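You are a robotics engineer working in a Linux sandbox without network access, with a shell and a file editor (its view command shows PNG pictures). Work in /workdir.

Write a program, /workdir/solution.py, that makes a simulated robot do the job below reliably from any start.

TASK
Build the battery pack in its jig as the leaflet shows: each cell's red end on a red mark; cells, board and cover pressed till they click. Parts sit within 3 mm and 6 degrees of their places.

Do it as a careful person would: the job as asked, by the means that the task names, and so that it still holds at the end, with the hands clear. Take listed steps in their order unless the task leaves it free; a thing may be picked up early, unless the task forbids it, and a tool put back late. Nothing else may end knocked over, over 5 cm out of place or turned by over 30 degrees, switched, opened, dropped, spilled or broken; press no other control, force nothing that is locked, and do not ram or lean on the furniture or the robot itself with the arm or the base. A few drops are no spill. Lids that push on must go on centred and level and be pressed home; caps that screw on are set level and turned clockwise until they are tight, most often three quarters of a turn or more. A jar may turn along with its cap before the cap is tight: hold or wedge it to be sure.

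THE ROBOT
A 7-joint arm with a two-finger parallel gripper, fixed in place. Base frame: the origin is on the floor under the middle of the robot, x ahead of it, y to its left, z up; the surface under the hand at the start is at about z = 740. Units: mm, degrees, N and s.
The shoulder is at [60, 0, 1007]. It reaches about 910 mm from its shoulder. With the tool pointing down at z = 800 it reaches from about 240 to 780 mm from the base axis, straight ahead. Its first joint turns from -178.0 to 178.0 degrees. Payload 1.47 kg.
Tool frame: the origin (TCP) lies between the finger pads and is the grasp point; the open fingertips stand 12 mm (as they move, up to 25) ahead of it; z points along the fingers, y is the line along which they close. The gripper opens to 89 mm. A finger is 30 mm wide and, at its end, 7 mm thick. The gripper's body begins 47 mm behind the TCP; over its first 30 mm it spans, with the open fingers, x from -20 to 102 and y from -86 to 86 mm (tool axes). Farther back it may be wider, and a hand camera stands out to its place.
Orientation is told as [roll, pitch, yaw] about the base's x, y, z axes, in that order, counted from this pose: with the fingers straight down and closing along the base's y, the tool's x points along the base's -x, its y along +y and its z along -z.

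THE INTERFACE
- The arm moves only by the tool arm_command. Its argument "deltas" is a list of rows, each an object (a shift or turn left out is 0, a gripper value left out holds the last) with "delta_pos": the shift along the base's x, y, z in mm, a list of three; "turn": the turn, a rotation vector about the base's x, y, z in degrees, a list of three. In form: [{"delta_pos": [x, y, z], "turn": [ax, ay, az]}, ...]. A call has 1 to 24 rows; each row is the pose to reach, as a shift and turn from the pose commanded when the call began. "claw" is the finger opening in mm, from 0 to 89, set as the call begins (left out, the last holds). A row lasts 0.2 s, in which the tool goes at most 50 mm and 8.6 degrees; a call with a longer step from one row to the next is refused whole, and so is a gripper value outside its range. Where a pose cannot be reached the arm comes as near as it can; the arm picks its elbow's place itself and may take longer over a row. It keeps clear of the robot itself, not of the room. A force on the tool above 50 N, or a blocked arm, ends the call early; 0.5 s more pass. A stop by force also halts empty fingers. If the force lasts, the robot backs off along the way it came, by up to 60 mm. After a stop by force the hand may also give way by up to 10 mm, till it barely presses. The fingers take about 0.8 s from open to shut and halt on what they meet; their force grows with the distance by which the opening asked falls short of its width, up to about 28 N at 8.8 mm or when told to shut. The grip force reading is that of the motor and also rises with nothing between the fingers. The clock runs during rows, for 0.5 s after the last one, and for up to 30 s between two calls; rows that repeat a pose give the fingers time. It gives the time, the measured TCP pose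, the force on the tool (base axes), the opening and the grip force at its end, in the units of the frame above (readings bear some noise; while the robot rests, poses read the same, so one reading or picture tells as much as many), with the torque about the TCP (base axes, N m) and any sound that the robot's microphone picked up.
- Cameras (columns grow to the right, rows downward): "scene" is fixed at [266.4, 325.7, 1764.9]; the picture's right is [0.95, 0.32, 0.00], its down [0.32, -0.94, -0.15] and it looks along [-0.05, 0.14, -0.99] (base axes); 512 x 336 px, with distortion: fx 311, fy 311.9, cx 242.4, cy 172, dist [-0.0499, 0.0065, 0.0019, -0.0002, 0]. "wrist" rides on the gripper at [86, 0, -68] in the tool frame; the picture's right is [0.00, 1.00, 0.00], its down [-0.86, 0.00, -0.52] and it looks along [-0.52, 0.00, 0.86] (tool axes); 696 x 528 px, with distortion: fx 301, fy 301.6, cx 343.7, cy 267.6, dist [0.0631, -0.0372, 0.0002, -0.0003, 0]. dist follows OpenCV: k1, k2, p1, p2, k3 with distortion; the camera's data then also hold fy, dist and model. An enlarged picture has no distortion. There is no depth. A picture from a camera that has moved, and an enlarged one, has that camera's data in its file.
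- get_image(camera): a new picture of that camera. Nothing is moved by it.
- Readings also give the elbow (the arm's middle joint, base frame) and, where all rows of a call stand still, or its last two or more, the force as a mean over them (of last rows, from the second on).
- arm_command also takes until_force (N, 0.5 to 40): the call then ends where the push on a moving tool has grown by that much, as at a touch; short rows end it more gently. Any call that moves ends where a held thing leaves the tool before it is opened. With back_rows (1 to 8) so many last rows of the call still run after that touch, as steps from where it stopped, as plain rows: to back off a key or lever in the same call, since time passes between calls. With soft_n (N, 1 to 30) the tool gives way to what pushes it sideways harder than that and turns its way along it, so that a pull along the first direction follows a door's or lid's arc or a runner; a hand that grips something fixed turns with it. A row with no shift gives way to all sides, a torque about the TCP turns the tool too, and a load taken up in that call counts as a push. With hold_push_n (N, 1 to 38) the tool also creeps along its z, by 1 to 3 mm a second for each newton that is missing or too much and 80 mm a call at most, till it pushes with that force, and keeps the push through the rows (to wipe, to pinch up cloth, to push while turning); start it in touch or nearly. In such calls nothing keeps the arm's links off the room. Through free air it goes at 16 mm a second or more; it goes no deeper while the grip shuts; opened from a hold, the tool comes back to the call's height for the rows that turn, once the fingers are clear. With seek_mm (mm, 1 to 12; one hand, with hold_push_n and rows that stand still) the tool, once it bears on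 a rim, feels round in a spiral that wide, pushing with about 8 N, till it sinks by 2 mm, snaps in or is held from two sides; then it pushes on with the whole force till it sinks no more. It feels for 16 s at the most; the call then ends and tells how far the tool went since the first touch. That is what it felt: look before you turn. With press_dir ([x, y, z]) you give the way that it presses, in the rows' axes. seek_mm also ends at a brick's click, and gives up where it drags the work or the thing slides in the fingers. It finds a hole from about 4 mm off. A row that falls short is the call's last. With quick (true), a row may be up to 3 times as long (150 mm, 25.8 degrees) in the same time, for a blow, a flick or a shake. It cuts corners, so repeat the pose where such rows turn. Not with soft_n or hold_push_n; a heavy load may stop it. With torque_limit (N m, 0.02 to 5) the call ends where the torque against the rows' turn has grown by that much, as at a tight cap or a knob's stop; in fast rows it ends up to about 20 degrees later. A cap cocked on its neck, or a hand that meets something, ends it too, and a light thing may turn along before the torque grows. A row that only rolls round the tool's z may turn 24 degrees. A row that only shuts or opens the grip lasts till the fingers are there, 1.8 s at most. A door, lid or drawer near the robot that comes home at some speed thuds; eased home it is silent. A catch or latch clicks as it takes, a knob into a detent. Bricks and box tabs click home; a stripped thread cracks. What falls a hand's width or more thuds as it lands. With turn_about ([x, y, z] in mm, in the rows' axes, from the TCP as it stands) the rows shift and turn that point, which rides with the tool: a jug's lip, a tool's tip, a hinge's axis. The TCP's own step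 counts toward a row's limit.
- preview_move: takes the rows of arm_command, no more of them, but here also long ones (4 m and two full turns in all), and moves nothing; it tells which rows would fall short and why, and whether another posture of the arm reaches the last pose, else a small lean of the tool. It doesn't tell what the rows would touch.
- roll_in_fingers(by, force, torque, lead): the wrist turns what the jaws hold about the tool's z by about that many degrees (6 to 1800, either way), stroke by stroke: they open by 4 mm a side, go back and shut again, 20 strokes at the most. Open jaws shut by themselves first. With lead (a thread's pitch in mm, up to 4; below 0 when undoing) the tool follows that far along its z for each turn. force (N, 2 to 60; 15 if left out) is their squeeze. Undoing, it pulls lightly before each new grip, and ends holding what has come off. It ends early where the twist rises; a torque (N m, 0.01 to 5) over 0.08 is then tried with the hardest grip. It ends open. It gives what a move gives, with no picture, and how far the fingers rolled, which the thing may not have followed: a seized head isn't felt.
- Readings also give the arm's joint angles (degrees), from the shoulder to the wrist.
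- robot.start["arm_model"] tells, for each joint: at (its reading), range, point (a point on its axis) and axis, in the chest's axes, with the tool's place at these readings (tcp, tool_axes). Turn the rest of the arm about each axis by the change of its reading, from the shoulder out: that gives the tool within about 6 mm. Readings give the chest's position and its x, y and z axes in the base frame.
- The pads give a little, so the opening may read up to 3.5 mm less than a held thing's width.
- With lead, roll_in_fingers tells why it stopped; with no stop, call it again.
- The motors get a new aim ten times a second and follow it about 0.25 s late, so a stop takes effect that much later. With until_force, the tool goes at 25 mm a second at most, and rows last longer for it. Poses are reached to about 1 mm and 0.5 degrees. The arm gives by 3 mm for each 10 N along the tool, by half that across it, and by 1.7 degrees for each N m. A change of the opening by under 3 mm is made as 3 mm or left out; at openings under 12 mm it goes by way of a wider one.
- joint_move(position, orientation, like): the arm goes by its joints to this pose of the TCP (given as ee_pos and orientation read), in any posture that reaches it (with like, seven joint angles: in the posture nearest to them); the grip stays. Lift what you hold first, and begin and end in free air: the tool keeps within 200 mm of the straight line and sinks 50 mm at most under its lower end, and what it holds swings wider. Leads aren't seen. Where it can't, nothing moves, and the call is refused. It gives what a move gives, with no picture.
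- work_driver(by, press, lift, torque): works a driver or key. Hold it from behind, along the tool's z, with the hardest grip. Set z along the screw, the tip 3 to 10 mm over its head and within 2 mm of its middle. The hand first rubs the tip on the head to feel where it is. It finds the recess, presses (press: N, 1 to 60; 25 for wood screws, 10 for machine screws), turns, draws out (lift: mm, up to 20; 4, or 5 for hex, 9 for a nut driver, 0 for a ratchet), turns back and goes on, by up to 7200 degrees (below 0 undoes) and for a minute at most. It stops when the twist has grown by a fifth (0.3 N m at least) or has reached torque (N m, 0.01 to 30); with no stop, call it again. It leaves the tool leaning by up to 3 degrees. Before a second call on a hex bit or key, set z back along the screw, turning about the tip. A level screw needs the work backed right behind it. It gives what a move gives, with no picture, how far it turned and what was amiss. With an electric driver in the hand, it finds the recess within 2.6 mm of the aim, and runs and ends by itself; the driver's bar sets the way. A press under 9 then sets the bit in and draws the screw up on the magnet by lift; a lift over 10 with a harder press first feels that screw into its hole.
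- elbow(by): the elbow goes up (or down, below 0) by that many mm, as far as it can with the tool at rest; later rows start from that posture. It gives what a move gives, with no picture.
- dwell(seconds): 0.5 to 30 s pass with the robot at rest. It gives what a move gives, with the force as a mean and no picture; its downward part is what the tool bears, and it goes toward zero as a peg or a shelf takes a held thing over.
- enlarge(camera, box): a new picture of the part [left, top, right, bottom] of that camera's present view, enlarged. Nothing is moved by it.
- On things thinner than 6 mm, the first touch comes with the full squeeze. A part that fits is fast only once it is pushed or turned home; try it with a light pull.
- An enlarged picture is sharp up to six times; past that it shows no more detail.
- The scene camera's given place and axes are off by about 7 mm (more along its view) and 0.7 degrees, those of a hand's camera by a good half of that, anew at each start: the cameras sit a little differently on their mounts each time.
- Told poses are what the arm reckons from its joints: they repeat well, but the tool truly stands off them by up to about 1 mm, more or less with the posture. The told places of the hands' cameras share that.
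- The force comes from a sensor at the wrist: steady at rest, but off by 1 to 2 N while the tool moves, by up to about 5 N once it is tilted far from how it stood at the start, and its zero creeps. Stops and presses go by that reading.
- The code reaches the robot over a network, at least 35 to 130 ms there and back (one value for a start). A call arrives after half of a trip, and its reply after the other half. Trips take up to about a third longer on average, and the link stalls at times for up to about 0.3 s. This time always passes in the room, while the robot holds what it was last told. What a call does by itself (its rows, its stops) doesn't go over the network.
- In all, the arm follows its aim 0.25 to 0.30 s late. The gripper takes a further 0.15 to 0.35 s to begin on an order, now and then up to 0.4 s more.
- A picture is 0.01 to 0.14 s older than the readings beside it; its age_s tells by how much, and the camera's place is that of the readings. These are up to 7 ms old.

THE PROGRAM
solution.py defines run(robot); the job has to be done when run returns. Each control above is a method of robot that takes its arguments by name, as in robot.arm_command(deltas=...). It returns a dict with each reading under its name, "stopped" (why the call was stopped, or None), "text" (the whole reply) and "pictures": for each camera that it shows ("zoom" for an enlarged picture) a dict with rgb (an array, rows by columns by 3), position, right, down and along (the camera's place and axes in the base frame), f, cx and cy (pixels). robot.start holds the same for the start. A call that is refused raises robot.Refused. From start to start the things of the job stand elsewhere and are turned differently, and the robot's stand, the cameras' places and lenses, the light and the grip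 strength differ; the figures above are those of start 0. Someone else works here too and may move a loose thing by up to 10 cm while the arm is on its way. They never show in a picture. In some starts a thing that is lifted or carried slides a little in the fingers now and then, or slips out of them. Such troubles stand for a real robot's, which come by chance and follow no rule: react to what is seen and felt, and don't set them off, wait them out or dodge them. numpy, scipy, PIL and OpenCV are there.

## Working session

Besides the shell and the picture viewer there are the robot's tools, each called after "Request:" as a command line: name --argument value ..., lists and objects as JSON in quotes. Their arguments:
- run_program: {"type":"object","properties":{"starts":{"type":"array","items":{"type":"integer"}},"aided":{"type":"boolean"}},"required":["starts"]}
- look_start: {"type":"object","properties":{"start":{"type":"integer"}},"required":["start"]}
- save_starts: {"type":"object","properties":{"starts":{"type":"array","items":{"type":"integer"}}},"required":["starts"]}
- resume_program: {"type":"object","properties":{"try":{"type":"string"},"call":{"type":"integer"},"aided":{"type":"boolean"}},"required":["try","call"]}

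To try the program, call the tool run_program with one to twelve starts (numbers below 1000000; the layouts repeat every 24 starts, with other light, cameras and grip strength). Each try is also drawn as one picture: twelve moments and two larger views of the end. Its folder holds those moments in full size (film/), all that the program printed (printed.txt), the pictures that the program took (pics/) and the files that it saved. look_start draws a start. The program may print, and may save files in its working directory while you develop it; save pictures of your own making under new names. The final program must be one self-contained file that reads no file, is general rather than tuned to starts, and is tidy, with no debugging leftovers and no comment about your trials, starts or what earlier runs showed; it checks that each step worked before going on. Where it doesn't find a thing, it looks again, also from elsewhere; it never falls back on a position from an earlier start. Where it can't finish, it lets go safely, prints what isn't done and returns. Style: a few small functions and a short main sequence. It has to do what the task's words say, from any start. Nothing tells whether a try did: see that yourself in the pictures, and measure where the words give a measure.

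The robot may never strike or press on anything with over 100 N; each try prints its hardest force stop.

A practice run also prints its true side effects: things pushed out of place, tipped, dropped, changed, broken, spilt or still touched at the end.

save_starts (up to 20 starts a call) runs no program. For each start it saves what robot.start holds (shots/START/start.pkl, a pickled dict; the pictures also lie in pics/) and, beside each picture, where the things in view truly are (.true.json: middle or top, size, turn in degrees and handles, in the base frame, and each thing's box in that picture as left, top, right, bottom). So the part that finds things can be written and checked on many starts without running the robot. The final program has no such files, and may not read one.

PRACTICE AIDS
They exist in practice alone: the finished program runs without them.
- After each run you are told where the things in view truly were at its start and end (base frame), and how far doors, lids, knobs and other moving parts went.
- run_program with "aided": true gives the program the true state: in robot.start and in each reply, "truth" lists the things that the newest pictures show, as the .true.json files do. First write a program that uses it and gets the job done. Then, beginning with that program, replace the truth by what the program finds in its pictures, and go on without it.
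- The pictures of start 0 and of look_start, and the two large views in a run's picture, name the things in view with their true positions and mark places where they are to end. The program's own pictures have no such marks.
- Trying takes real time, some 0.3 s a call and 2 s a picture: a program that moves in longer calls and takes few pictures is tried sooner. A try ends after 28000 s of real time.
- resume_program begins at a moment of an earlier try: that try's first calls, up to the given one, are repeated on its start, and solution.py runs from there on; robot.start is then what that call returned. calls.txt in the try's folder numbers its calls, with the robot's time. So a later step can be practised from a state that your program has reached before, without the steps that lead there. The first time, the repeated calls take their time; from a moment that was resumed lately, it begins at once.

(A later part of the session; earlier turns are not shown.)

```bash
cd /workdir && cat dev/wrap.py dev/drop2.py dev/ed.py dev/lp.sh dev/lg.sh dev/sum.py; cat dev/t_lay2.py dev/t_perch.py dev/t_bar.py; cat dev/ov.py
```

```text
# ================= DEV WRAPPER
import time as _time, pickle as _pickle
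np.set_printoptions(precision=1, suppress=True, linewidth=200)
_B = {}
def _e(a, b):
    d = inverse(b) @ a; p, y, l = split(d); return np.r_[p, l[:2], y]
def _bp(w):
    p, y, l = split(inverse(_B['b'].frame) @ w); return np.r_[p, l[:2], y]
def _j(b):
    e = np.array(b.arm.reading['elbow']); w = carry(b.arm.tool, (0, 0, -247)); n = np.cross(UP, w - SHOULDER); n /= np.linalg.norm(n)
    return 'J%s el %.0f' % (np.round(b.arm.reading['joint angles']).astype(int).tolist(), (e - SHOULDER) @ n)
def _log(*a):
    _print('%5.0f #%d' % (_B['b'].arm.reading['t'], _B['n']), *a, file=_F, flush=True)
_print = print
_F = None
def print(*a):
    _print(*a); _log('>>>', *a)
_init = Bench.__init__
def _i(self, arm):
    _init(self, arm); _B['b'] = self; _B['n'] = 0; _B['rec'] = []
    class R:
        Refused = arm.robot.Refused
        def __init__(s, r): s.r = r
        def __getattr__(s, k):
            f = getattr(s.r, k)
            def g(**kw):
                _B['n'] += 1
                out = f(**kw)
                if out.get('heard') or (out.get('stopped') and 'until_force' not in kw): _log('   HEARD/STOP', out.get('heard'), out.get('stopped'), np.array(out.get('force')), out.get('joint angles'))
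                _B.setdefault('J', []).append((_B['n'], k, out.get('joint angles'), out.get('elbow'), out.get('ee_pos')))
                return out
            return g
    arm.robot = R(arm.robot)
Bench.__init__ = _i
_fit = fit
def fit(views, model, guess, freedom, reaches=(4, 2, 1, 0.7)):
    r = _fit(views, model, guess, freedom, reaches); _B['fit'] = (r[1], _e(r[0], guess)); return r
def _wrap(name, after, owner=None):
    f = getattr(owner, name) if owner else globals()[name]
    def g(*a, **k):
        r = f(*a, **k); after(r, *a, **k); return r
    setattr(owner, name, g) if owner else globals().__setitem__(name, g)
_wrap('survey', lambda r, b: _log('survey', ' | '.join('%s %s' % (m.name, np.round(_bp(w)[[0, 1, 2, 5]]).astype(int)) for m, w in b.things if m is not PLATE)), Bench)
_wrap('calibrate', lambda r, b: _log('mount', _e(b.mount, np.eye(4)), 'bias', np.mean(b.offsets, axis=0)), Bench)
_wrap('locate', lambda r, b, v, m, g, *a: _log('  locate', m.name, 'share %.2f' % r[1], _bp(r[0]), 'moved', _e(r[0], g)) if m.name != 'jig' or r[1] < .7 or apart(r[0], g)[0] > .6 else 0, Bench)
_wrap('inspect', lambda r, b: _log('  inspect play', np.round(_e(b.play, np.eye(4))[[0, 1, 5]], 2).tolist(), 'share %.2f' % _B['fit'][0], _j(b)), Bench)
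_wrap('shut', lambda r, b, m, w, g: _log('  took', m.name, 'w %.1f' % b.arm.opening, 'cost %.1f' % g.cost, 'direct' if g.direct else 'STAGE', _e(g.tool @ DOWNWARD, np.eye(4)), 'dev', (b.load.hold - g.hold)[:3, 3], 'room %.0f stretch %.0f' % (b.room(b.arm.tool, g.opening), stretch(b.arm.tool)), 'F', np.array(b.arm.reading['force']), _j(b)))
_wrap('check_hold', lambda r, b: _log('  hold', b.load.model.name, 'share %.2f' % _B['fit'][0], _B['fit'][1], 'w %.1f' % b.arm.opening, 'SLID' if max(abs(_B['fit'][1][[0, 2, 4]]) - [2, 2, 3]) > 0 else ''))
_wrap('find_lost', lambda r, b, m: _log('  find_lost', None if r is None else (_bp(r), np.round(r[2, :3], 2).tolist())), Bench)
_wrap('straighten', lambda r, b: _log('  straighten', _j(b)), Bench)
_wrap('reaches', lambda r, a, g: r or _log('  NOREACH', _bp(g @ DOWNWARD), _j(_B['b'])), Arm)
_wrap('tipping_pose', lambda r, b, t: _log('  tipping', _bp(r @ inverse(t)), 'stretch %.0f' % stretch(r)))
_wrap('perch', lambda r, b: _log('  perch', _bp(r)))
_wrap('touch', lambda r, a, g, *k: _log('  touch', r, 'tool-goal', a.tool[:3, 3] - g[:3, 3], 'z %.1f' % a.tool[2, 3], 'F', np.array(a.reading['force'])) if r or len(k) > 1 else 0, Arm)
_wrap('sits', lambda r, b, m, s: _log('sits', r, m.name, 'share %.2f' % _B['fit'][0], _B['fit'][1]))

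_view = Bench.view
def _v(self, points):
    v = _view(self, points); v.k = _B['k'] = _B.get('k', -1) + 1
    v.meta = (v.k, self.mount, self.mat, self.arm.tool, self.arm.opening, np.mean(self.offsets, axis=0)); return v
Bench.view = _v
_fit2 = fit
def fit(views, model, guess, freedom, reaches=(4, 2, 1, 0.7)):
    r = _fit2(views, model, guess, freedom, reaches)
    import sys
    _B['rec'].append(dict(by=sys._getframe(1).f_code.co_name, n=_B['n'], views=[v.meta for v in views], name=model.name, guess=guess, freedom=freedom, reaches=reaches, result=r, built=[(m.name, s) for m, s in _B['b'].built])); return r
_run = run
def run(robot):
    global _F
    _F = open('log.txt', 'w')
    try: _run(robot)
    finally: _pickle.dump((_B['rec'], _B['b'].frame, _B['b'].width), open('rec.pkl', 'wb')); _pickle.dump(_B['J'], open('joints.pkl', 'wb'))

# ============ recovery practice: let go of things on the way
_insert = insert
_rng = None
def insert(bench, seat):
    global _rng
    arm, load = bench.arm, bench.load
    if _rng is None: _rng = np.random.default_rng(int(abs(arm.robot.r.start['ee_pos'][0] * 100) + np.sum(arm.robot.r.start['pictures']['scene']['rgb'][::40, ::40])) + SEED)
    key = len(bench.built)
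    if key in WHEN and key not in _B.setdefault('dropped', []):
        _B['dropped'].append(key)
        place = min(places(bench, load.model, seat), key=lambda at: bench.strain(at @ inverse(load.hold), 60))
        arm.move(raised(arm.aim, CARRY_Z), 15)
        P = arm.path(raised(place @ inverse(load.hold), CARRY_Z), 35); frac = min(_rng.uniform(0.05, 1.2), 1); n = int(len(P) * frac)
        w = load.grasp.width + 11
        stopped = arm.follow(P[:max(n - 2, 1)])
        if stopped: raise Trouble('natural ' + stopped)
        arm.follow(P[max(n - 2, 1):n + 2] or [arm.aim], claw=w)
        arm.robot.dwell(seconds=1.5); arm.grip(load.grasp.width - 11)
        raise Trouble('TEST DROP at %.2f' % frac)
    return _insert(bench, seat)
def sub(f,a,b):
    f='/workdir/src/'+f; s=open(f).read(); assert s.count(a)==1,(f,a,s.count(a)); open(f,'w').write(s.replace(a,b))
#!/bin/sh
# lp.sh dir [from-call] : recovery-only lines
grep -E "Trouble|find_lost|perch|fallen|locate contact|took contact|Not done" /workdir/runs/$1/log.txt | awk -v n=${2:-0} '{k=substr($2,2)+0; if(k>=n) print}' | sed -E 's/ F \[.*//; s/^ *[0-9]+ //; s/ +/ /g; s/>>> Trouble:/!!/; s/ moved.*//; s/ dev \[[^]]*\]//; s/contact plate/P/; s/fallen plate/F/; s/array//; s/a move was stopped: stopped in row [0-9]+: //; s/; the commanded.*//' | cut -c1-120 | head -${3:-60}
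#!/bin/sh
# lg.sh run pattern nlines
for d in /workdir/runs/$1_start*; do echo == $d; sed -n "/$2/,\$p" $d/log.txt | grep -v "inspect\|straighten\|NOREACH\|locate jig\|sits False\|HEARD/STOP snap" | sed -E 's/survey.*(cell \[[^]]*\] \| )/survey /; s/cover \[[^]]*\]//; s/ F \[.*//' | cut -c1-170 | head -${3:-24}; done
import sys,glob,re
for d in sorted(glob.glob('/workdir/runs/%s*'%sys.argv[1]),key=lambda d:int(d.split('start')[1])):
    L=open(d+'/log.txt').read().split('\n'); out=[]; prev=''
    for l in L:
        l=re.sub(r'\s+',' ',l).strip()
        m=re.search(r'touch True tool-goal \[ ?(\S+) +(\S+) +(\S+) ?\]',l)
        if 'Trouble' in l or 'SLID' in l or 'Not done' in l or 'thud' in l or ('HEARD/STOP' in l and 'snap' not in l and 'left the' not in l) or ('sits False' in l and 'inspect' not in prev): out.append(l[:int(sys.argv[2]) if len(sys.argv)>2 else 130])
        elif m and float(m.group(3))>(8.5 if "hold" not in prev else 4.5): out.append('blk%s:%s'%(l.split()[1],m.group(3)))
        prev=l
    t=[l for l in L if l.strip()][-1].split()
    print('==',d.split('/')[-1],'BUILT' if 'is built' in ''.join(L) else 'FAILED',t[0],t[1],'stage',''.join(L).count('STAGE'),' '.join(o for o in out if o.startswith('blk')))
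    for o in [o for o in out if not o.startswith('blk')][:14]: print('    ',o)
from t_bar import *
from truths import truth
from multiprocessing import Pool
np.set_printoptions(precision=0,suppress=True,linewidth=200)
def job(k):
    ds=sorted(glob.glob('/workdir/runs/02[2-9]_start%d'%k)+glob.glob('/workdir/runs/02[2-9]_start%d'%(k+24)))
    d=[d for d in ds if os.path.exists(d+'/rec.pkl')][-1]
    rec,frame,width=pickle.load(open(d+'/rec.pkl','rb'))
    b=Bench(FA()); b.frame,b.width=frame,width
    b.page=[r for r in rec if r['name']=='page'][1]['result'][0]
    n=[r['n'] for r in rec if r['name']=='page'][1]
    for m,c in COUNTS.items():
        ch=[]
        for r in sorted([r for r in rec if r['n']==n and r['name']==m.name],key=lambda r:-r['result'][1]):
            if all(apart(r['result'][0],o)[0]>14 for o in ch): ch.append(r['result'][0])
        b.things+=[(m,w) for w in ch[:c]]
    b.expect_plates(); out=[]
    for m in (PLATE,BOARD,CELL):
        for w in b.poses(m):
            c,g=plan(b,m,w,shift(z=11),[])
            if c>12:
                t=w@g.tool if g else None
                out.append('%s %.0f'%(m.name[:7],c)+('' if g is None else ' [%s s%.0f r%.0f%s]'%(split(g.tool@DOWNWARD)[2][:2],stretch(t),b.room(t,g.opening),'' if g.direct else ' st')))
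    return k,out
with Pool(8) as p:
    for k,o in p.map(job,range(24)): print(k,*o,sep=' | ')
from t_bar import *
from multiprocessing import Pool
np.set_printoptions(precision=0,suppress=True,linewidth=200)
def layout(k):
    ds=[d for d in sorted(glob.glob('/workdir/runs/0[23][0-9]_start*')) if int(d.split('start')[1])%24==k and os.path.exists(d+'/rec.pkl') and int(d.split('/')[-1][:3])>=22]
    rec,frame,width=pickle.load(open(ds[-1]+'/rec.pkl','rb'))
    b=Bench(FA()); b.frame,b.width=frame,width
    b.page=[r for r in rec if r['name']=='page'][1]['result'][0]
    n=[r['n'] for r in rec if r['name']=='page'][1]
    for m,c in COUNTS.items():
        ch=[]
        for r in sorted([r for r in rec if r['n']==n and r['name']==m.name],key=lambda r:-r['result'][1]):
            if all(apart(r['result'][0],o)[0]>14 for o in ch): ch.append(r['result'][0])
        if m is not SHELL: b.things+=[(m,w) for w in ch[:c]]
    b.built=[STEPS[0]]; b.expect_plates()
    return b
def job(k):
    bench=layout(k); cover=bench.poses(COVER)[0]; cover2=level(cover,744); bench.update(COVER,cover,cover2); cover=cover2
    points, options = bench.obstacles(cover, 400), []
    for end, (along, across, yaw, inward) in product(ACROSS, PERCHES):
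        where = cover @ pose(yaw=end) @ pose(COVER.size * (along, across, 1), yaw) @ shift(-inward)
        tool = where @ LAID_LOW.tool
        x, y, z = carry(inverse(tool), points).T
        hit=np.any((z < 28) & (x > z / 5 - 22) & (np.abs(y) < 55 - z / 2))
        options.append((round(bench.strain(tool,62)),bp(bench,where)[[0,1,5]],bool(hit),round(stretch(tool)),round(bench.room(tool,62))))
    return k,carry(inverse(bench.frame),(0,0,740))[:2],bp(bench,cover)[[0,1,5]],options
if __name__=='__main__':
  with Pool(8) as p:
    for k,base,cov,o in p.map(job,range(24)):
        ok=[x for x in o if not x[2] and x[3]>270 and x[0]<500]
        print(k,base,cov,len(ok),[(x[0],int(x[1][2]),x[3],x[4]) for x in sorted(ok,key=lambda x:x[0])[:5]])
        if k==7:
            for x in o: print('    ',x)
from rec import *
class FA:
    def twist_to(s,t): return 0,0
def bench_of(run,n=None):
    rec,view,frame,width=load(run)
    b=Bench(FA()); b.frame,b.width=frame,width; b.page=[r for r in rec if r['name']=='page' and (n is None or r['n']<=n)][-1]['result'][0]
    return b,rec,view
def bp(b,w):
    p, y, l = split(inverse(b.frame) @ w); return np.r_[p, l[:2], y]
if __name__=='__main__':
    np.set_printoptions(precision=1,suppress=True,linewidth=200)
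    b,rec,view=bench_of('029_start28')
    print('page',bp(b,b.page),'base',carry(inverse(b.frame),(0,0,740)), b.width)
    tray=b.frame@pose((-134,345,0),-22)
    for x,y in SOCKETS:
        w=tray@shift(x,y,4); print(bp(b,w), w[:3,3], np.linalg.norm(w[:2,3]))
        for g in GRASPS[PLATE]:
            if g.low==7.5:
                t=w@g.tool; print('   ',split(g.tool@DOWNWARD)[1:], [(round(b.room(backed(t,k),62)),round(stretch(backed(t,k)))) for k in (0,45,100)])
from rec import *
ims=[]
for a in sys.argv[2:]:
    run,n,name=a.split(':'); rec,view,frame,width=load(run)
    rs=[r for r in rec if r['n']==int(n) and r['name'].startswith(name) and r['by']!='pick_out']
    ims+=overlay(max(rs,key=lambda r:r['result'][1]),view)
mont(ims,'/workdir/pics/a.png',int(sys.argv[1]),2.1/int(sys.argv[1]))
```

```bash
cd /workdir && python dev/sum.py 034 160; python dev/sum.py 035 160; ls runs | tail -30
```

```text
== 034_start48 BUILT 553 #445 stage 1 blk#56:5.2
== 034_start49 BUILT 674 #540 stage 0 blk#56:5.7 blk#62:6.5 blk#394:7.2 blk#400:7.2 blk#406:7.1 blk#412:6.9 blk#418:7. blk#424:6.9 blk#430:7. blk#436:7. blk#442:7. blk#448:6.9
     557 #448 >>> Trouble: the board does not go into its seat
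== 034_start50 BUILT 589 #492 stage 0 
     235 #209 >>> Trouble: the cell is not where it was seen
     263 #234 sits False cell share 0.00 [-0. 0. 0. -0. -0. -0.]
     528 #440 >>> Trouble: a move was stopped: stopped in row 4: the held thing left the tool; the commanded pose is now the measured one
     555 #464 sits False cover share 0.25 [ 0.4 -2.1 -0.1 0. -0.7 -0.1]
== 034_start51 FAILED 297 #256 stage 1 blk#56:6.3 blk#62:5.5 blk#68:5.8 blk#74:6.4
     116 #104 >>> Trouble: a move was stopped: stopped in row 6: the held thing left the tool; the commanded pose is now the measured one
     130 #121 HEARD/STOP None stopped in row 14: the arm was blocked (arm near the robot's body); the commanded pose is now the measured one [-0.9 0.3 0. ] [107.1, 4
     134 #121 >>> Trouble: a move was stopped: stopped in row 14: the arm was blocked (arm near the robot's body); the commanded pose is now the measured one
     162 #145 sits False contact plate share 0.22 [-1.9 0. -0.1 0. -0.6 -0. ]
     170 #152 >>> Trouble: the contact plate is not where it was seen
     282 #232 >>> Trouble: a pose is out of reach
     284 #236 >>> Trouble: a pose is out of reach
     287 #240 >>> Trouble: a pose is out of reach
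     289 #244 >>> Trouble: a pose is out of reach
     292 #248 >>> Trouble: a pose is out of reach
     294 #252 >>> Trouble: a pose is out of reach
     297 #256 >>> Trouble: a pose is out of reach
     297 #256 >>> Not done: contact plate, contact plate, contact plate, contact plate, cell, cell, cell, cell, cell, cell, board, cover
== 034_start52 BUILT 539 #451 stage 1 
== 034_start53 BUILT 737 #581 stage 2 
     254 #218 >>> Trouble: a move was stopped: stopped in row 4: the held thing left the tool; the commanded pose is now the measured one
     287 #242 sits False cell share 0.00 [ 0. 0. 0. -0. -0. -0.]
     301 #254 >>> Trouble: a move was stopped: stopped in row 7: the held thing left the tool; the commanded pose is now the measured one
     346 #289 >>> Trouble: the fingers did not shut on the cell
== 034_start54 BUILT 664 #519 stage 1 
     295 #244 >>> Trouble: the fingers did not shut on the cell
== 034_start55 FAILED 482 #425 stage 0 
     91 #81 >>> Trouble: a move was stopped: stopped in row 3: the held thing left the tool; the commanded pose is now the measured one
     120 #105 sits False contact plate share 0.00 [-0. 0. 0. 0. -0. -0.]
     129 #112 >>> Trouble: the contact plate is not where it was seen
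     178 #156 >>> Trouble: there is no place to stand a plate up
     227 #200 >>> Trouble: there is no place to stand a plate up
     256 #225 sits False contact plate share 0.00 [ 0. 0. 0. 0. -0. 0.]
     280 #246 >>> Trouble: there is no place to stand a plate up
     309 #271 sits False contact plate share 0.00 [-0. 0. 0. -0. -0. -0.]
     333 #292 >>> Trouble: there is no place to stand a plate up
     382 #336 >>> Trouble: there is no place to stand a plate up
     431 #380 >>> Trouble: there is no place to stand a plate up
     480 #424 >>> Trouble: there is no place to stand a plate up
     482 #425 >>> Not done: contact plate, contact plate, contact plate, contact plate, cell, cell, cell, cell, cell, cell, board, cover
== 034_start56 FAILED 340 #299 stage 0 
     56 #53 >>> Trouble: a move was stopped: stopped in row 5: the held thing left the tool; the commanded pose is now the measured one
     86 #77 sits False shell share 0.00 [ 0. 0. 0. 0. 0. -0.]
     95 #84 >>> Trouble: the shell is not where it was seen
     128 #114 >>> Trouble: the shell is not where it was seen
     158 #139 sits False shell share 0.00 [-0. 0. 0. 0. 0. -0.]
     163 #145 >>> Trouble: the shell is not where it was seen
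     196 #175 >>> Trouble: the shell is not where it was seen
     226 #200 sits False shell share 0.00 [ 0. 0. 0. 0. -0. -0.]
     235 #207 >>> Trouble: the shell is not where it was seen
     272 #238 >>> Trouble: the shell is not where it was seen
     306 #268 >>> Trouble: the shell is not where it was seen
     338 #298 >>> Trouble: the shell is not where it was seen
     340 #299 >>> Not done: shell, contact plate, contact plate, contact plate, contact plate, cell, cell, cell, cell, cell, cell, board, cover
== 034_start57 BUILT 502 #439 stage 1 
     348 #313 hold cell share 0.87 [-0.3 -0. -1.1 0. 3.8 0.1] w 18.0 SLID
== 034_start58 BUILT 527 #432 stage 0 
== 034_start59 BUILT 749 #592 stage 2 
     273 #241 >>> Trouble: a move was stopped: stopped in row 3: the held thing left the tool; the commanded pose is now the measured one
     300 #265 sits False cell share 0.10 [-0.5 -2.1 0. 0. -0.1 -0.9]
     444 #373 >>> Trouble: a move was stopped: stopped in row 16: the held thing left the tool; the commanded pose is now the measured one
     471 #397 sits False cell share 0.00 [ 0. -0. 0. 0. -0. -0.]
     553 #454 >>> Trouble: the board is not where it was seen
     582 #479 sits False board share 0.04 [-0.2 2.4 0. -0. 0.1 -1.1]
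== 035_start3 BUILT 1240 #997 stage 1 blk#296:7. blk#302:7.4 blk#308:7.3
     59 #55 >>> Trouble: TEST DROP at 0.08
     135 #119 >>> Trouble: TEST DROP at 0.43
     166 #149 >>> Trouble: the contact plate is not where it was seen
     194 #174 sits False contact plate share 0.00 [ 0. -0. -0. 0. 0. -0.]
     233 #207 >>> Trouble: a move was stopped: stopped in row 5: the held thing left the tool; the commanded pose is now the measured one
     355 #294 hold contact plate share 0.79 [-2.2 -0.1 -0.7 -0. 2.2 -0. ] w 51.1 SLID
     408 #339 >>> Trouble: TEST DROP at 0.20
     437 #368 >>> Trouble: the contact plate is not where it was seen
     465 #393 sits False contact plate share 0.00 [ 0. 0. 0. -0. -0. -0.]
     521 #434 hold fallen plate share 0.81 [-2.4 -0.2 -1.4 -0. -3.2 -0. ] w 51.1 SLID
     598 #494 >>> Trouble: TEST DROP at 1.00
     626 #518 sits False contact plate share 0.00 [-0. 0. 0. 0. -0. -0.]
     636 #526 >>> Trouble: the contact plate is not where it was seen
     663 #551 sits False contact plate share 0.00 [-0. 0. 0. 0. -0. -0.]
== 035_start4 FAILED 552 #455 stage 0 blk#368:12.3
     55 #52 >>> Trouble: natural stopped in row 1: the held thing left the tool; the commanded pose is now the measured one
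     135 #116 >>> Trouble: TEST DROP at 1.00
     164 #140 sits False contact plate share 0.22 [-2. 0. -0.1 0. -0.6 -0. ]
     175 #148 >>> Trouble: the contact plate is not where it was seen
     205 #173 sits False contact plate share 0.22 [-2. 0. -0.1 0. -0.6 -0. ]
     234 #192 >>> Trouble: no fallen plate is in sight and in reach
     258 #216 sits False contact plate share 0.22 [-2. -0. -0.1 -0. -0.6 0.1]
     285 #235 >>> Trouble: no fallen plate is in sight and in reach
     310 #259 sits False contact plate share 0.22 [-1.9 0. -0.1 0. -0.6 -0. ]
     335 #277 >>> Trouble: no fallen plate is in sight and in reach
     382 #318 >>> Trouble: no fallen plate is in sight and in reach
     407 #342 sits False contact plate share 0.00 [ 0. -0. 0. -0. -0. 0.]
     440 #368 >>> Trouble: the fingers met something at the fallen plate
     472 #393 sits False contact plate share 0.22 [-1.9 0. -0.1 0. -0.6 -0. ]
== 035_start7 FAILED 1250 #1001 stage 2 blk#99:5.3 blk#317:7.
     62 #55 >>> Trouble: TEST DROP at 0.66
     158 #130 >>> Trouble: TEST DROP at 0.91
     191 #160 >>> Trouble: the contact plate is not where it was seen
     316 #247 >>> Trouble: a pose is out of reach
     396 #315 hold contact plate share 0.78 [-2. 0.2 -1. 0. 2.5 0.1] w 51.2 SLID
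     436 #348 >>> Trouble: TEST DROP at 0.93
     471 #378 >>> Trouble: the contact plate is not where it was seen
     502 #403 sits False contact plate share 0.22 [-2. -0. -0.1 -0. -0.6 0. ]
     594 #470 >>> Trouble: a pose is out of reach
     711 #576 >>> Trouble: TEST DROP at 0.13
     741 #605 >>> Trouble: the contact plate is not where it was seen
     770 #630 sits False contact plate share 0.00 [-0. -0. 0. -0. 0. -0.]
     808 #656 >>> Trouble: the fingers met something at the fallen plate
     840 #681 sits False contact plate share 0.00 [-0. 0. 0. -0. -0. 0.]
== 035_start11 BUILT 1446 #1234 stage 1 blk#1050:7.7 blk#1056:7.8 blk#1062:7.8
     62 #55 >>> Trouble: TEST DROP at 0.52
     89 #79 sits False shell share 0.00 [ 0. -0. 0. -0. -0. 0.]
     132 #119 >>> Trouble: TEST DROP at 0.85
     164 #149 >>> Trouble: the contact plate is not where it was seen
     276 #246 >>> Trouble: the fingers did not shut on the fallen plate
     510 #444 >>> Trouble: the contact plate is not where it was seen
     714 #630 >>> Trouble: the contact plate is not where it was seen
     740 #655 sits False contact plate share 0.00 [ 0. -0. 0. 0. -0. 0.]
     870 #756 >>> Trouble: TEST DROP at 1.00
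     896 #780 sits False contact plate share 0.00 [-0. 0. 0. 0. 0. 0.]
     904 #787 >>> Trouble: the contact plate is not where it was seen
     932 #812 sits False contact plate share 0.00 [ 0. 0. 0. 0. -0. -0.]
     1046 #903 hold fallen plate share 0.75 [ 2.3 -0.1 -1.4 0.1 -1.3 -0.1] w 51.3 SLID
     1071 #918 >>> Trouble: a pose is out of reach
== 035_start13 FAILED 1420 #1286 stage 1 
     61 #55 >>> Trouble: TEST DROP at 0.35
     137 #119 >>> Trouble: TEST DROP at 0.71
     164 #143 sits False contact plate share 0.00 [-0. 0. 0. 0. -0. -0.]
     168 #149 >>> Trouble: the contact plate is not where it was seen
     316 #267 hold fallen plate share 0.93 [-0.1 -0.6 0.6 -0.1 -4.6 -0.1] w 51.1 SLID
     336 #279 >>> Trouble: the fingers did not shut on the fallen plate
     364 #304 sits False contact plate share 0.00 [ 0. 0. 0. -0. 0. 0.]
     490 #425 >>> Trouble: the contact plate is not where it was seen
     518 #450 sits False contact plate share 0.00 [ 0. -0. 0. -0. 0. -0.]
     671 #590 >>> Trouble: the contact plate is not where it was seen
     698 #615 sits False contact plate share 0.00 [ 0. 0. 0. -0. 0. -0.]
     886 #782 >>> Trouble: the contact plate is not where it was seen
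     1040 #930 >>> Trouble: the contact plate is not where it was seen
     1218 #1094 >>> Trouble: the contact plate is not where it was seen
== 035_start18 BUILT 804 #678 stage 1 blk#94:6. blk#222:8.4
     60 #55 >>> Trouble: TEST DROP at 0.69
     141 #125 >>> Trouble: TEST DROP at 0.54
     177 #156 >>> Trouble: the contact plate is not where it was seen
     277 #253 >>> Trouble: TEST DROP at 1.00
     312 #284 >>> Trouble: the contact plate is not where it was seen
     444 #392 hold fallen plate share 0.76 [-1.9 -0. -1.5 0.3 -3.5 0.2] w 51.2 SLID
     528 #454 >>> Trouble: TEST DROP at 0.96
     554 #478 sits False contact plate share 0.00 [ 0. 0. 0. 0. 0. -0.]
     558 #484 >>> Trouble: the contact plate is not where it was seen
     586 #509 sits False contact plate share 0.00 [ 0. 0. 0. -0. -0. 0.]
     672 #571 >>> Trouble: a move was stopped: stopped in row 18: the held thing left the tool; the commanded pose is now the measured one
     697 #595 sits False contact plate share 0.00 [ 0. -0. 0. 0. 0. 0.]
     736 #631 hold fallen plate share 0.83 [-2.1 -0.1 -1.8 0.2 -3.9 0.2] w 51.2 SLID
030_start27
031_start1
031_start11
031_start18
031_start27
032_start10
032_start11
032_start27
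032_start6
033_start10
033_start11
033_start6
034_start48
034_start49
034_start50
034_start51
034_start52
034_start53
034_start54
034_start55
034_start56
034_start57
034_start58
034_start59
035_start11
035_start13
035_start18
035_start3
035_start4
035_start7
```

```bash
cd /workdir && sed -n '/ #104 /,$p' runs/034_start51/log.txt | cut -c1-220 | head -60; sed -n '225,240p' runs/034_start51/calls.txt | cut -c1-200
```

```text
  114 #104    HEARD/STOP None stopped in row 6: the held thing left the tool; the commanded pose is now the measured one [0.3 0.3 0. ] [49.6, 18.9, 30.9, 119.3, -21.0, 45.1, -42.7]
  116 #104 >>> Trouble: a move was stopped: stopped in row 6: the held thing left the tool; the commanded pose is now the measured one
  120 #106   straighten J[70, 2, 7, 97, 0, 82, -13] el -1
  124 #114 survey jig [-495  324   12  -21] | shell tray [-518  128    0    0] | cell tray [-246  127    0    0] | plate tray [-189  322    0   -4] | cell [-196  127   12   -1] | cell [ -76  132   11 -126] | cell [-374  
  130 #118   locate jig share 0.85 [-495.5  321.8   11.7    0.     0.   -21.1] moved [ 0.4 -2.3 -0.3  0.  -0.  -0. ]
  130 #118   inspect play [-0.22, -0.28, -0.01] share 0.92 J[92, 36, 4, 83, -3, 61, 28] el -7
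  130 #121    HEARD/STOP None stopped in row 14: the arm was blocked (arm near the robot's body); the commanded pose is now the measured one [-0.9  0.3  0. ] [107.1, 49.0, -7.9, 65.9, 7.0, 65.6, 113.2]
  134 #121 >>> Trouble: a move was stopped: stopped in row 14: the arm was blocked (arm near the robot's body); the commanded pose is now the measured one
  139 #123   straighten J[87, 1, -10, 97, 0, 82, -13] el 1
  143 #131 survey jig [-495  324   12  -21] | shell tray [-517  128    0    0] | cell tray [-246  127    0    0] | plate tray [-188  322    0   -4] | cell [-374  167    9  -97] | cell [ -79  133   12 -125] | cell [-296  
  148 #135   locate jig share 0.85 [-495.4  322.2   11.7    0.     0.   -21.1] moved [ 0.8 -1.9 -0.2  0.  -0.  -0. ]
  148 #135   inspect play [-0.19, -0.28, -0.01] share 0.92 J[99, 37, -6, 82, 4, 61, 24] el 11
  152 #140   NOREACH [-592.3  359.3   99.2    0.     0.   -21.1] J[107, 51, -6, 63, 6, 67, 122] el 12
  158 #142   straighten J[85, 2, -8, 97, 0, 82, -13] el 1
  162 #145 sits False contact plate share 0.22 [-1.9  0.  -0.1  0.  -0.6 -0. ]
  170 #152   locate contact plate share 0.00 [-249.1  359.     4.1    0.    -0.    -4. ] moved [ 0.  0.  0. -0.  0.  0.]
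  170 #152 >>> Trouble: the contact plate is not where it was seen
  176 #155   straighten J[98, 2, -22, 97, 0, 82, -14] el 3
  180 #163 survey jig [-496  324   12  -21] | shell tray [-517  127    0    0] | cell tray [-246  126    0    0] | plate tray [-188  322    0   -4] | cell [-374  167    9  -95] | cell [ -79  133   11 -125] | cell [-295  
  185 #167   locate jig share 0.85 [-495.6  322.1   11.8    0.    -0.   -21.1] moved [ 0.6 -1.4 -0.2  0.  -0.   0. ]
  185 #167   inspect play [-0.18, -0.28, -0.01] share 0.91 J[105, 37, -13, 83, 9, 61, 21] el 25
  196 #176 sits False contact plate share 0.00 [-0.  0. -0.  0. -0. -0.]
  198 #181   NOREACH [-326.8  191.5  140.     0.     0.   159.8] J[48, 10, 35, 122, -7, 50, -93] el -25
  204 #183   straighten J[44, 2, 33, 97, -1, 82, -12] el -5
  214 #191   find_lost (array([-327.6,  191.6,   11.1,  -11.7,  -40. ,  -22.1]), [0.66, 0.07, 0.75])
  219 #197   locate cover share 0.97 [-515.2   83.2    4.     0.     0.    -0.3] moved [ 1.6 -1.   1.   0.   0.1 -0.1]
  219 #197   perch [-447.5  108.3   18.9    0.     0.    89.7]
  225 #200   straighten J[52, 1, 25, 97, -1, 82, -12] el -3
  231 #205   locate fallen plate share 0.96 [-328.   191.7   10.5   -8.9  -33.4  -22. ] moved [-0.7 -0.1 -0.2  0.1  7.2 -0.1]
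  236 #208   took fallen plate w 51.2 cost 13.9 STAGE [  3.2  -0.   25.1  -0.  -20.  180. ] dev [ 0.3  0.  -0.1] room 24 stretch 501 F [-0.7  1.4  0.1] J[90, 43, 9, 98, -54, 80, 152] el -28
  238 #210   NOREACH [-447.5  105.4   95.   -20.     0.1   89.7] J[90, 36, 10, 100, -52, 84, 147] el -24
  255 #216   touch True tool-goal [-0.7  0.2  3.9] z 785.7 F [0.2 0.5 0.1]
  264 #221   straighten J[68, 2, 9, 97, 0, 82, -13] el -1
  276 #226   touch False tool-goal [-0.5  0.   0.2] z 773.3 F [-0.2  0.  -0.4]
  277 #227   took fallen plate w 51.2 cost 12.6 direct [22.4  0.  14.2  0.  66.   0. ] dev [-0.2  0.   0.1] room 18 stretch 631 F [-0.1 -0.1 -0.3] J[78, 74, 28, 49, -18, 127, -167] el -42
  279 #229   NOREACH [-503.3  171.4   95.     0.1   24.   179.8] J[76, 68, 30, 52, -16, 131, -165] el -46
  282 #232 >>> Trouble: a pose is out of reach
  282 #233   NOREACH [-503.3  171.4   95.     0.1   24.   179.8] J[81, 80, 28, 24, -24, 144, -175] el -6
  284 #236 >>> Trouble: a pose is out of reach
  284 #237   NOREACH [-503.3  171.4   95.     0.1   24.   179.8] J[82, 81, 27, 23, -23, 144, -176] el -4
  287 #240 >>> Trouble: a pose is out of reach
  287 #241   NOREACH [-503.3  171.4   95.     0.1   24.   179.8] J[81, 81, 26, 23, -23, 144, -176] el -3
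  289 #244 >>> Trouble: a pose is out of reach
  289 #245   NOREACH [-503.3  171.4   95.     0.1   24.   179.8] J[81, 81, 27, 23, -24, 144, -176] el -3
  292 #248 >>> Trouble: a pose is out of reach
  292 #249   NOREACH [-503.3  171.4   95.     0.1   24.   179.8] J[80, 81, 28, 23, -25, 144, -176] el -3
  294 #252 >>> Trouble: a pose is out of reach
  294 #253   NOREACH [-503.3  171.4   95.     0.1   24.   179.8] J[80, 81, 28, 23, -25, 144, -176] el -3
  297 #256 >>> Trouble: a pose is out of reach
  297 #256 >>> Not done: contact plate, contact plate, contact plate, contact plate, cell, cell, cell, cell, cell, cell, board, cover
225 272.0 s arm_command
226 275.6 s arm_command
227 277.1 s arm_command
228 278.7 s arm_command
229 278.8 s preview_move
230 279.9 s arm_command
231 280.7 s arm_command
232 281.7 s arm_command
233 281.8 s preview_move
234 282.6 s arm_command
235 283.4 s arm_command
236 284.2 s arm_command
237 284.3 s preview_move
238 285.1 s arm_command
239 285.9 s arm_command
240 286.7 s arm_command
```

```bash
cd /workdir && sed -n '/ #380 /,$p' runs/034_start49/log.txt | cut -c1-200 | head -70
```

```text
(no output)
```

```bash
cd /workdir && awk '{k=substr($2,2)+0; if(k>=375) print}' runs/034_start49/log.txt | cut -c1-200 | head -70
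```

```text
  460 #375   inspect play [0.56, 0.31, 0.03] share 0.00 J[44, 19, -34, 114, 14, 51, 12] el 48
  468 #382   locate board share 0.80 [-70.5 451.7  -0.   -0.   -0.   94.3] moved [ 2.   0.6  1.4  0.9 -0.2 -0.7]
  474 #385   took board w 12.1 cost 1.2 direct [12.5  0.  30.3  0.  -8.   0. ] dev [-0.3  0.  -0.3] room 13 stretch 616 F [-0.1  0.4  0.5] J[-5, 70, -47, 56, 53, 65, 129] el 75
  476 #387   NOREACH [-478.7  316.9   95.    -1.2   -7.9   -8.8] J[-6, 65, -48, 54, 50, 71, 131] el 68
  491 #392   hold board share 0.57 [ 1.9  0.2 -0.6  0.   0.2 -0.6] w 12.1 
  495 #394   touch True tool-goal [ 0.2 -0.2  7.2] z 807.8 F [0.  0.5 0.5]
  498 #398   hold board share 0.55 [ 1.7  0.4 -0.2  0.  -0.  -0.6] w 12.1 
  502 #400   touch True tool-goal [ 0.4 -0.3  7.2] z 807.8 F [0.3 0.3 0.6]
  504 #404   hold board share 0.55 [ 1.4  0.3 -0.4  0.  -0.  -0.5] w 12.1 
  509 #406   touch True tool-goal [0.2 0.1 7.1] z 807.7 F [-0.6  0.   0.9]
  511 #410   hold board share 0.56 [ 1.7  0.1 -0.3  0.   0.  -0.5] w 12.1 
  516 #412   touch True tool-goal [-0.   0.3  6.9] z 807.5 F [0.  0.1 0.7]
  518 #416   hold board share 0.55 [ 1.5  0.3 -0.3  0.  -0.  -0.5] w 12.1 
  523 #418   touch True tool-goal [0.4 0.2 7. ] z 807.6 F [0.2 0.2 0.7]
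  525 #422   hold board share 0.57 [ 1.5  0.2 -0.5  0.   0.1 -0.5] w 12.1 
  530 #424   touch True tool-goal [0.6 0.4 6.9] z 807.5 F [0.2 0.9 0.2]
  532 #428   hold board share 0.56 [ 1.5  0.2 -0.4  0.   0.  -0.5] w 12.1 
  536 #430   touch True tool-goal [ 0.5 -0.1  7. ] z 807.6 F [0.2 0.5 0.5]
  539 #434   hold board share 0.55 [ 1.5  0.1 -0.2  0.   0.3 -0.6] w 12.1 
  543 #436   touch True tool-goal [ 0.6 -0.3  7. ] z 807.6 F [0.2 0.6 1. ]
  546 #440   hold board share 0.55 [ 1.5  0.1 -0.2  0.   0.1 -0.6] w 12.1 
  550 #442   touch True tool-goal [0.1 0.1 7. ] z 807.6 F [0.1 0.4 0.5]
  553 #446   hold board share 0.55 [ 1.4  0.1 -0.4  0.   0.1 -0.6] w 12.1 
  557 #448   touch True tool-goal [ 0.4 -0.5  6.9] z 807.5 F [0.1 0.4 0.8]
  557 #448 >>> Trouble: the board does not go into its seat
  565 #453   touch True tool-goal [-0.3  0.   3.5] z 775.5 F [-0.3  0.5  0.6]
  574 #458   straighten J[-8, -23, 0, 121, 0, 82, -8] el -1
  578 #466 survey jig [-492  321   12   -9] | shell tray [-493  138    0    2] | cell tray [-231  131    0    0] | plate tray [-230  307    0    0] | board [-493  182    5    1] | cover [-491   95    
  583 #470   locate jig share 0.85 [-492.1  318.6   11.7    0.     0.    -8.8] moved [ 0.4 -2.4 -0.3  0.  -0.  -0. ]
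  583 #470   inspect play [0.56, 0.31, 0.03] share 0.00 J[4, 16, 8, 114, -3, 50, 23] el -10
  594 #479 sits False board share 0.05 [ 0.7  2.1 -0.  -0.  -0.2 -1.1]
  594 #480   NOREACH [-477.8  122.1  131.     2.2    0.     1. ] J[16, 16, -5, 115, 2, 48, 110] el 6
  599 #482   straighten J[-8, -23, 0, 121, 0, 82, -8] el -1
  604 #487   locate board share 0.60 [-491.3  179.7    4.    -0.     0.     0.9] moved [ 1.4 -2.1 -0.6 -2.2  0.  -0.1]
  610 #490   took board w 12.1 cost 0.0 direct [14.   0.  28.5  0.   0.   0. ] dev [ 0.3  0.  -0.1] room 64 stretch 303 F [-0.1  0.6  0.6] J[16, 6, -2, 148, 1, 26, -77] el 1
  614 #494   hold board share 0.50 [ 0.7 -0.2 -0.2 -0.  -0.1 -0.6] w 12.1 
  619 #496   touch True tool-goal [0.5 0.3 2.5] z 801.6 F [-0.5  0.5  1.2]
  625 #500   touch True tool-goal [ 0.5 -0.2  5.7] z 809.7 F [-0.1  0.6  0.6]
  625 #501    HEARD/STOP snap None [-2.5  0.3  7.9] [13.0, 21.0, -2.8, 117.8, 1.5, 41.1, -71.5]
  630 #506 sits True board share 0.88 [-0.5  0.5 -0.2 -0.   0.1 -0.1]
  634 #510   inspect play [0.56, 0.31, 0.03] share 0.00 J[24, 16, -12, 114, 5, 50, 18] el 15
  640 #516   locate cover share 0.90 [-487.3   93.3    4.    -0.     0.     1.5] moved [ 3.5 -2.   0.5  0.   0.1 -0. ]
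  646 #519   took cover w 57.3 cost 0.0 direct [ 0.  0. 26.  0.  0.  0.] dev [0.1 0.  0.2] room 62 stretch 224 F [-1.   0.2  1.8] J[37, -6, -18, 164, -4, 23, -68] el -10
  650 #523   hold cover share 0.98 [ 0.6 -0.3 -0.2 -0.  -0.1 -0.2] w 57.3 
  654 #525   touch True tool-goal [-0.1  0.3  3.5] z 790.5 F [-0.2  0.7  0.6]
  661 #529   touch True tool-goal [0.1 0.4 6.4] z 802.5 F [-0.3  0.5  0.7]
  668 #534    HEARD/STOP snap None [-12.1  -2.2  26.2] [30.7, 25.0, -17.8, 114.7, 11.0, 41.8, -74.4]
  674 #540 sits True cover share 0.99 [-0.5  0.2  0.  -0.   0.2 -0.1]
  674 #540 >>> The battery pack is built.
```

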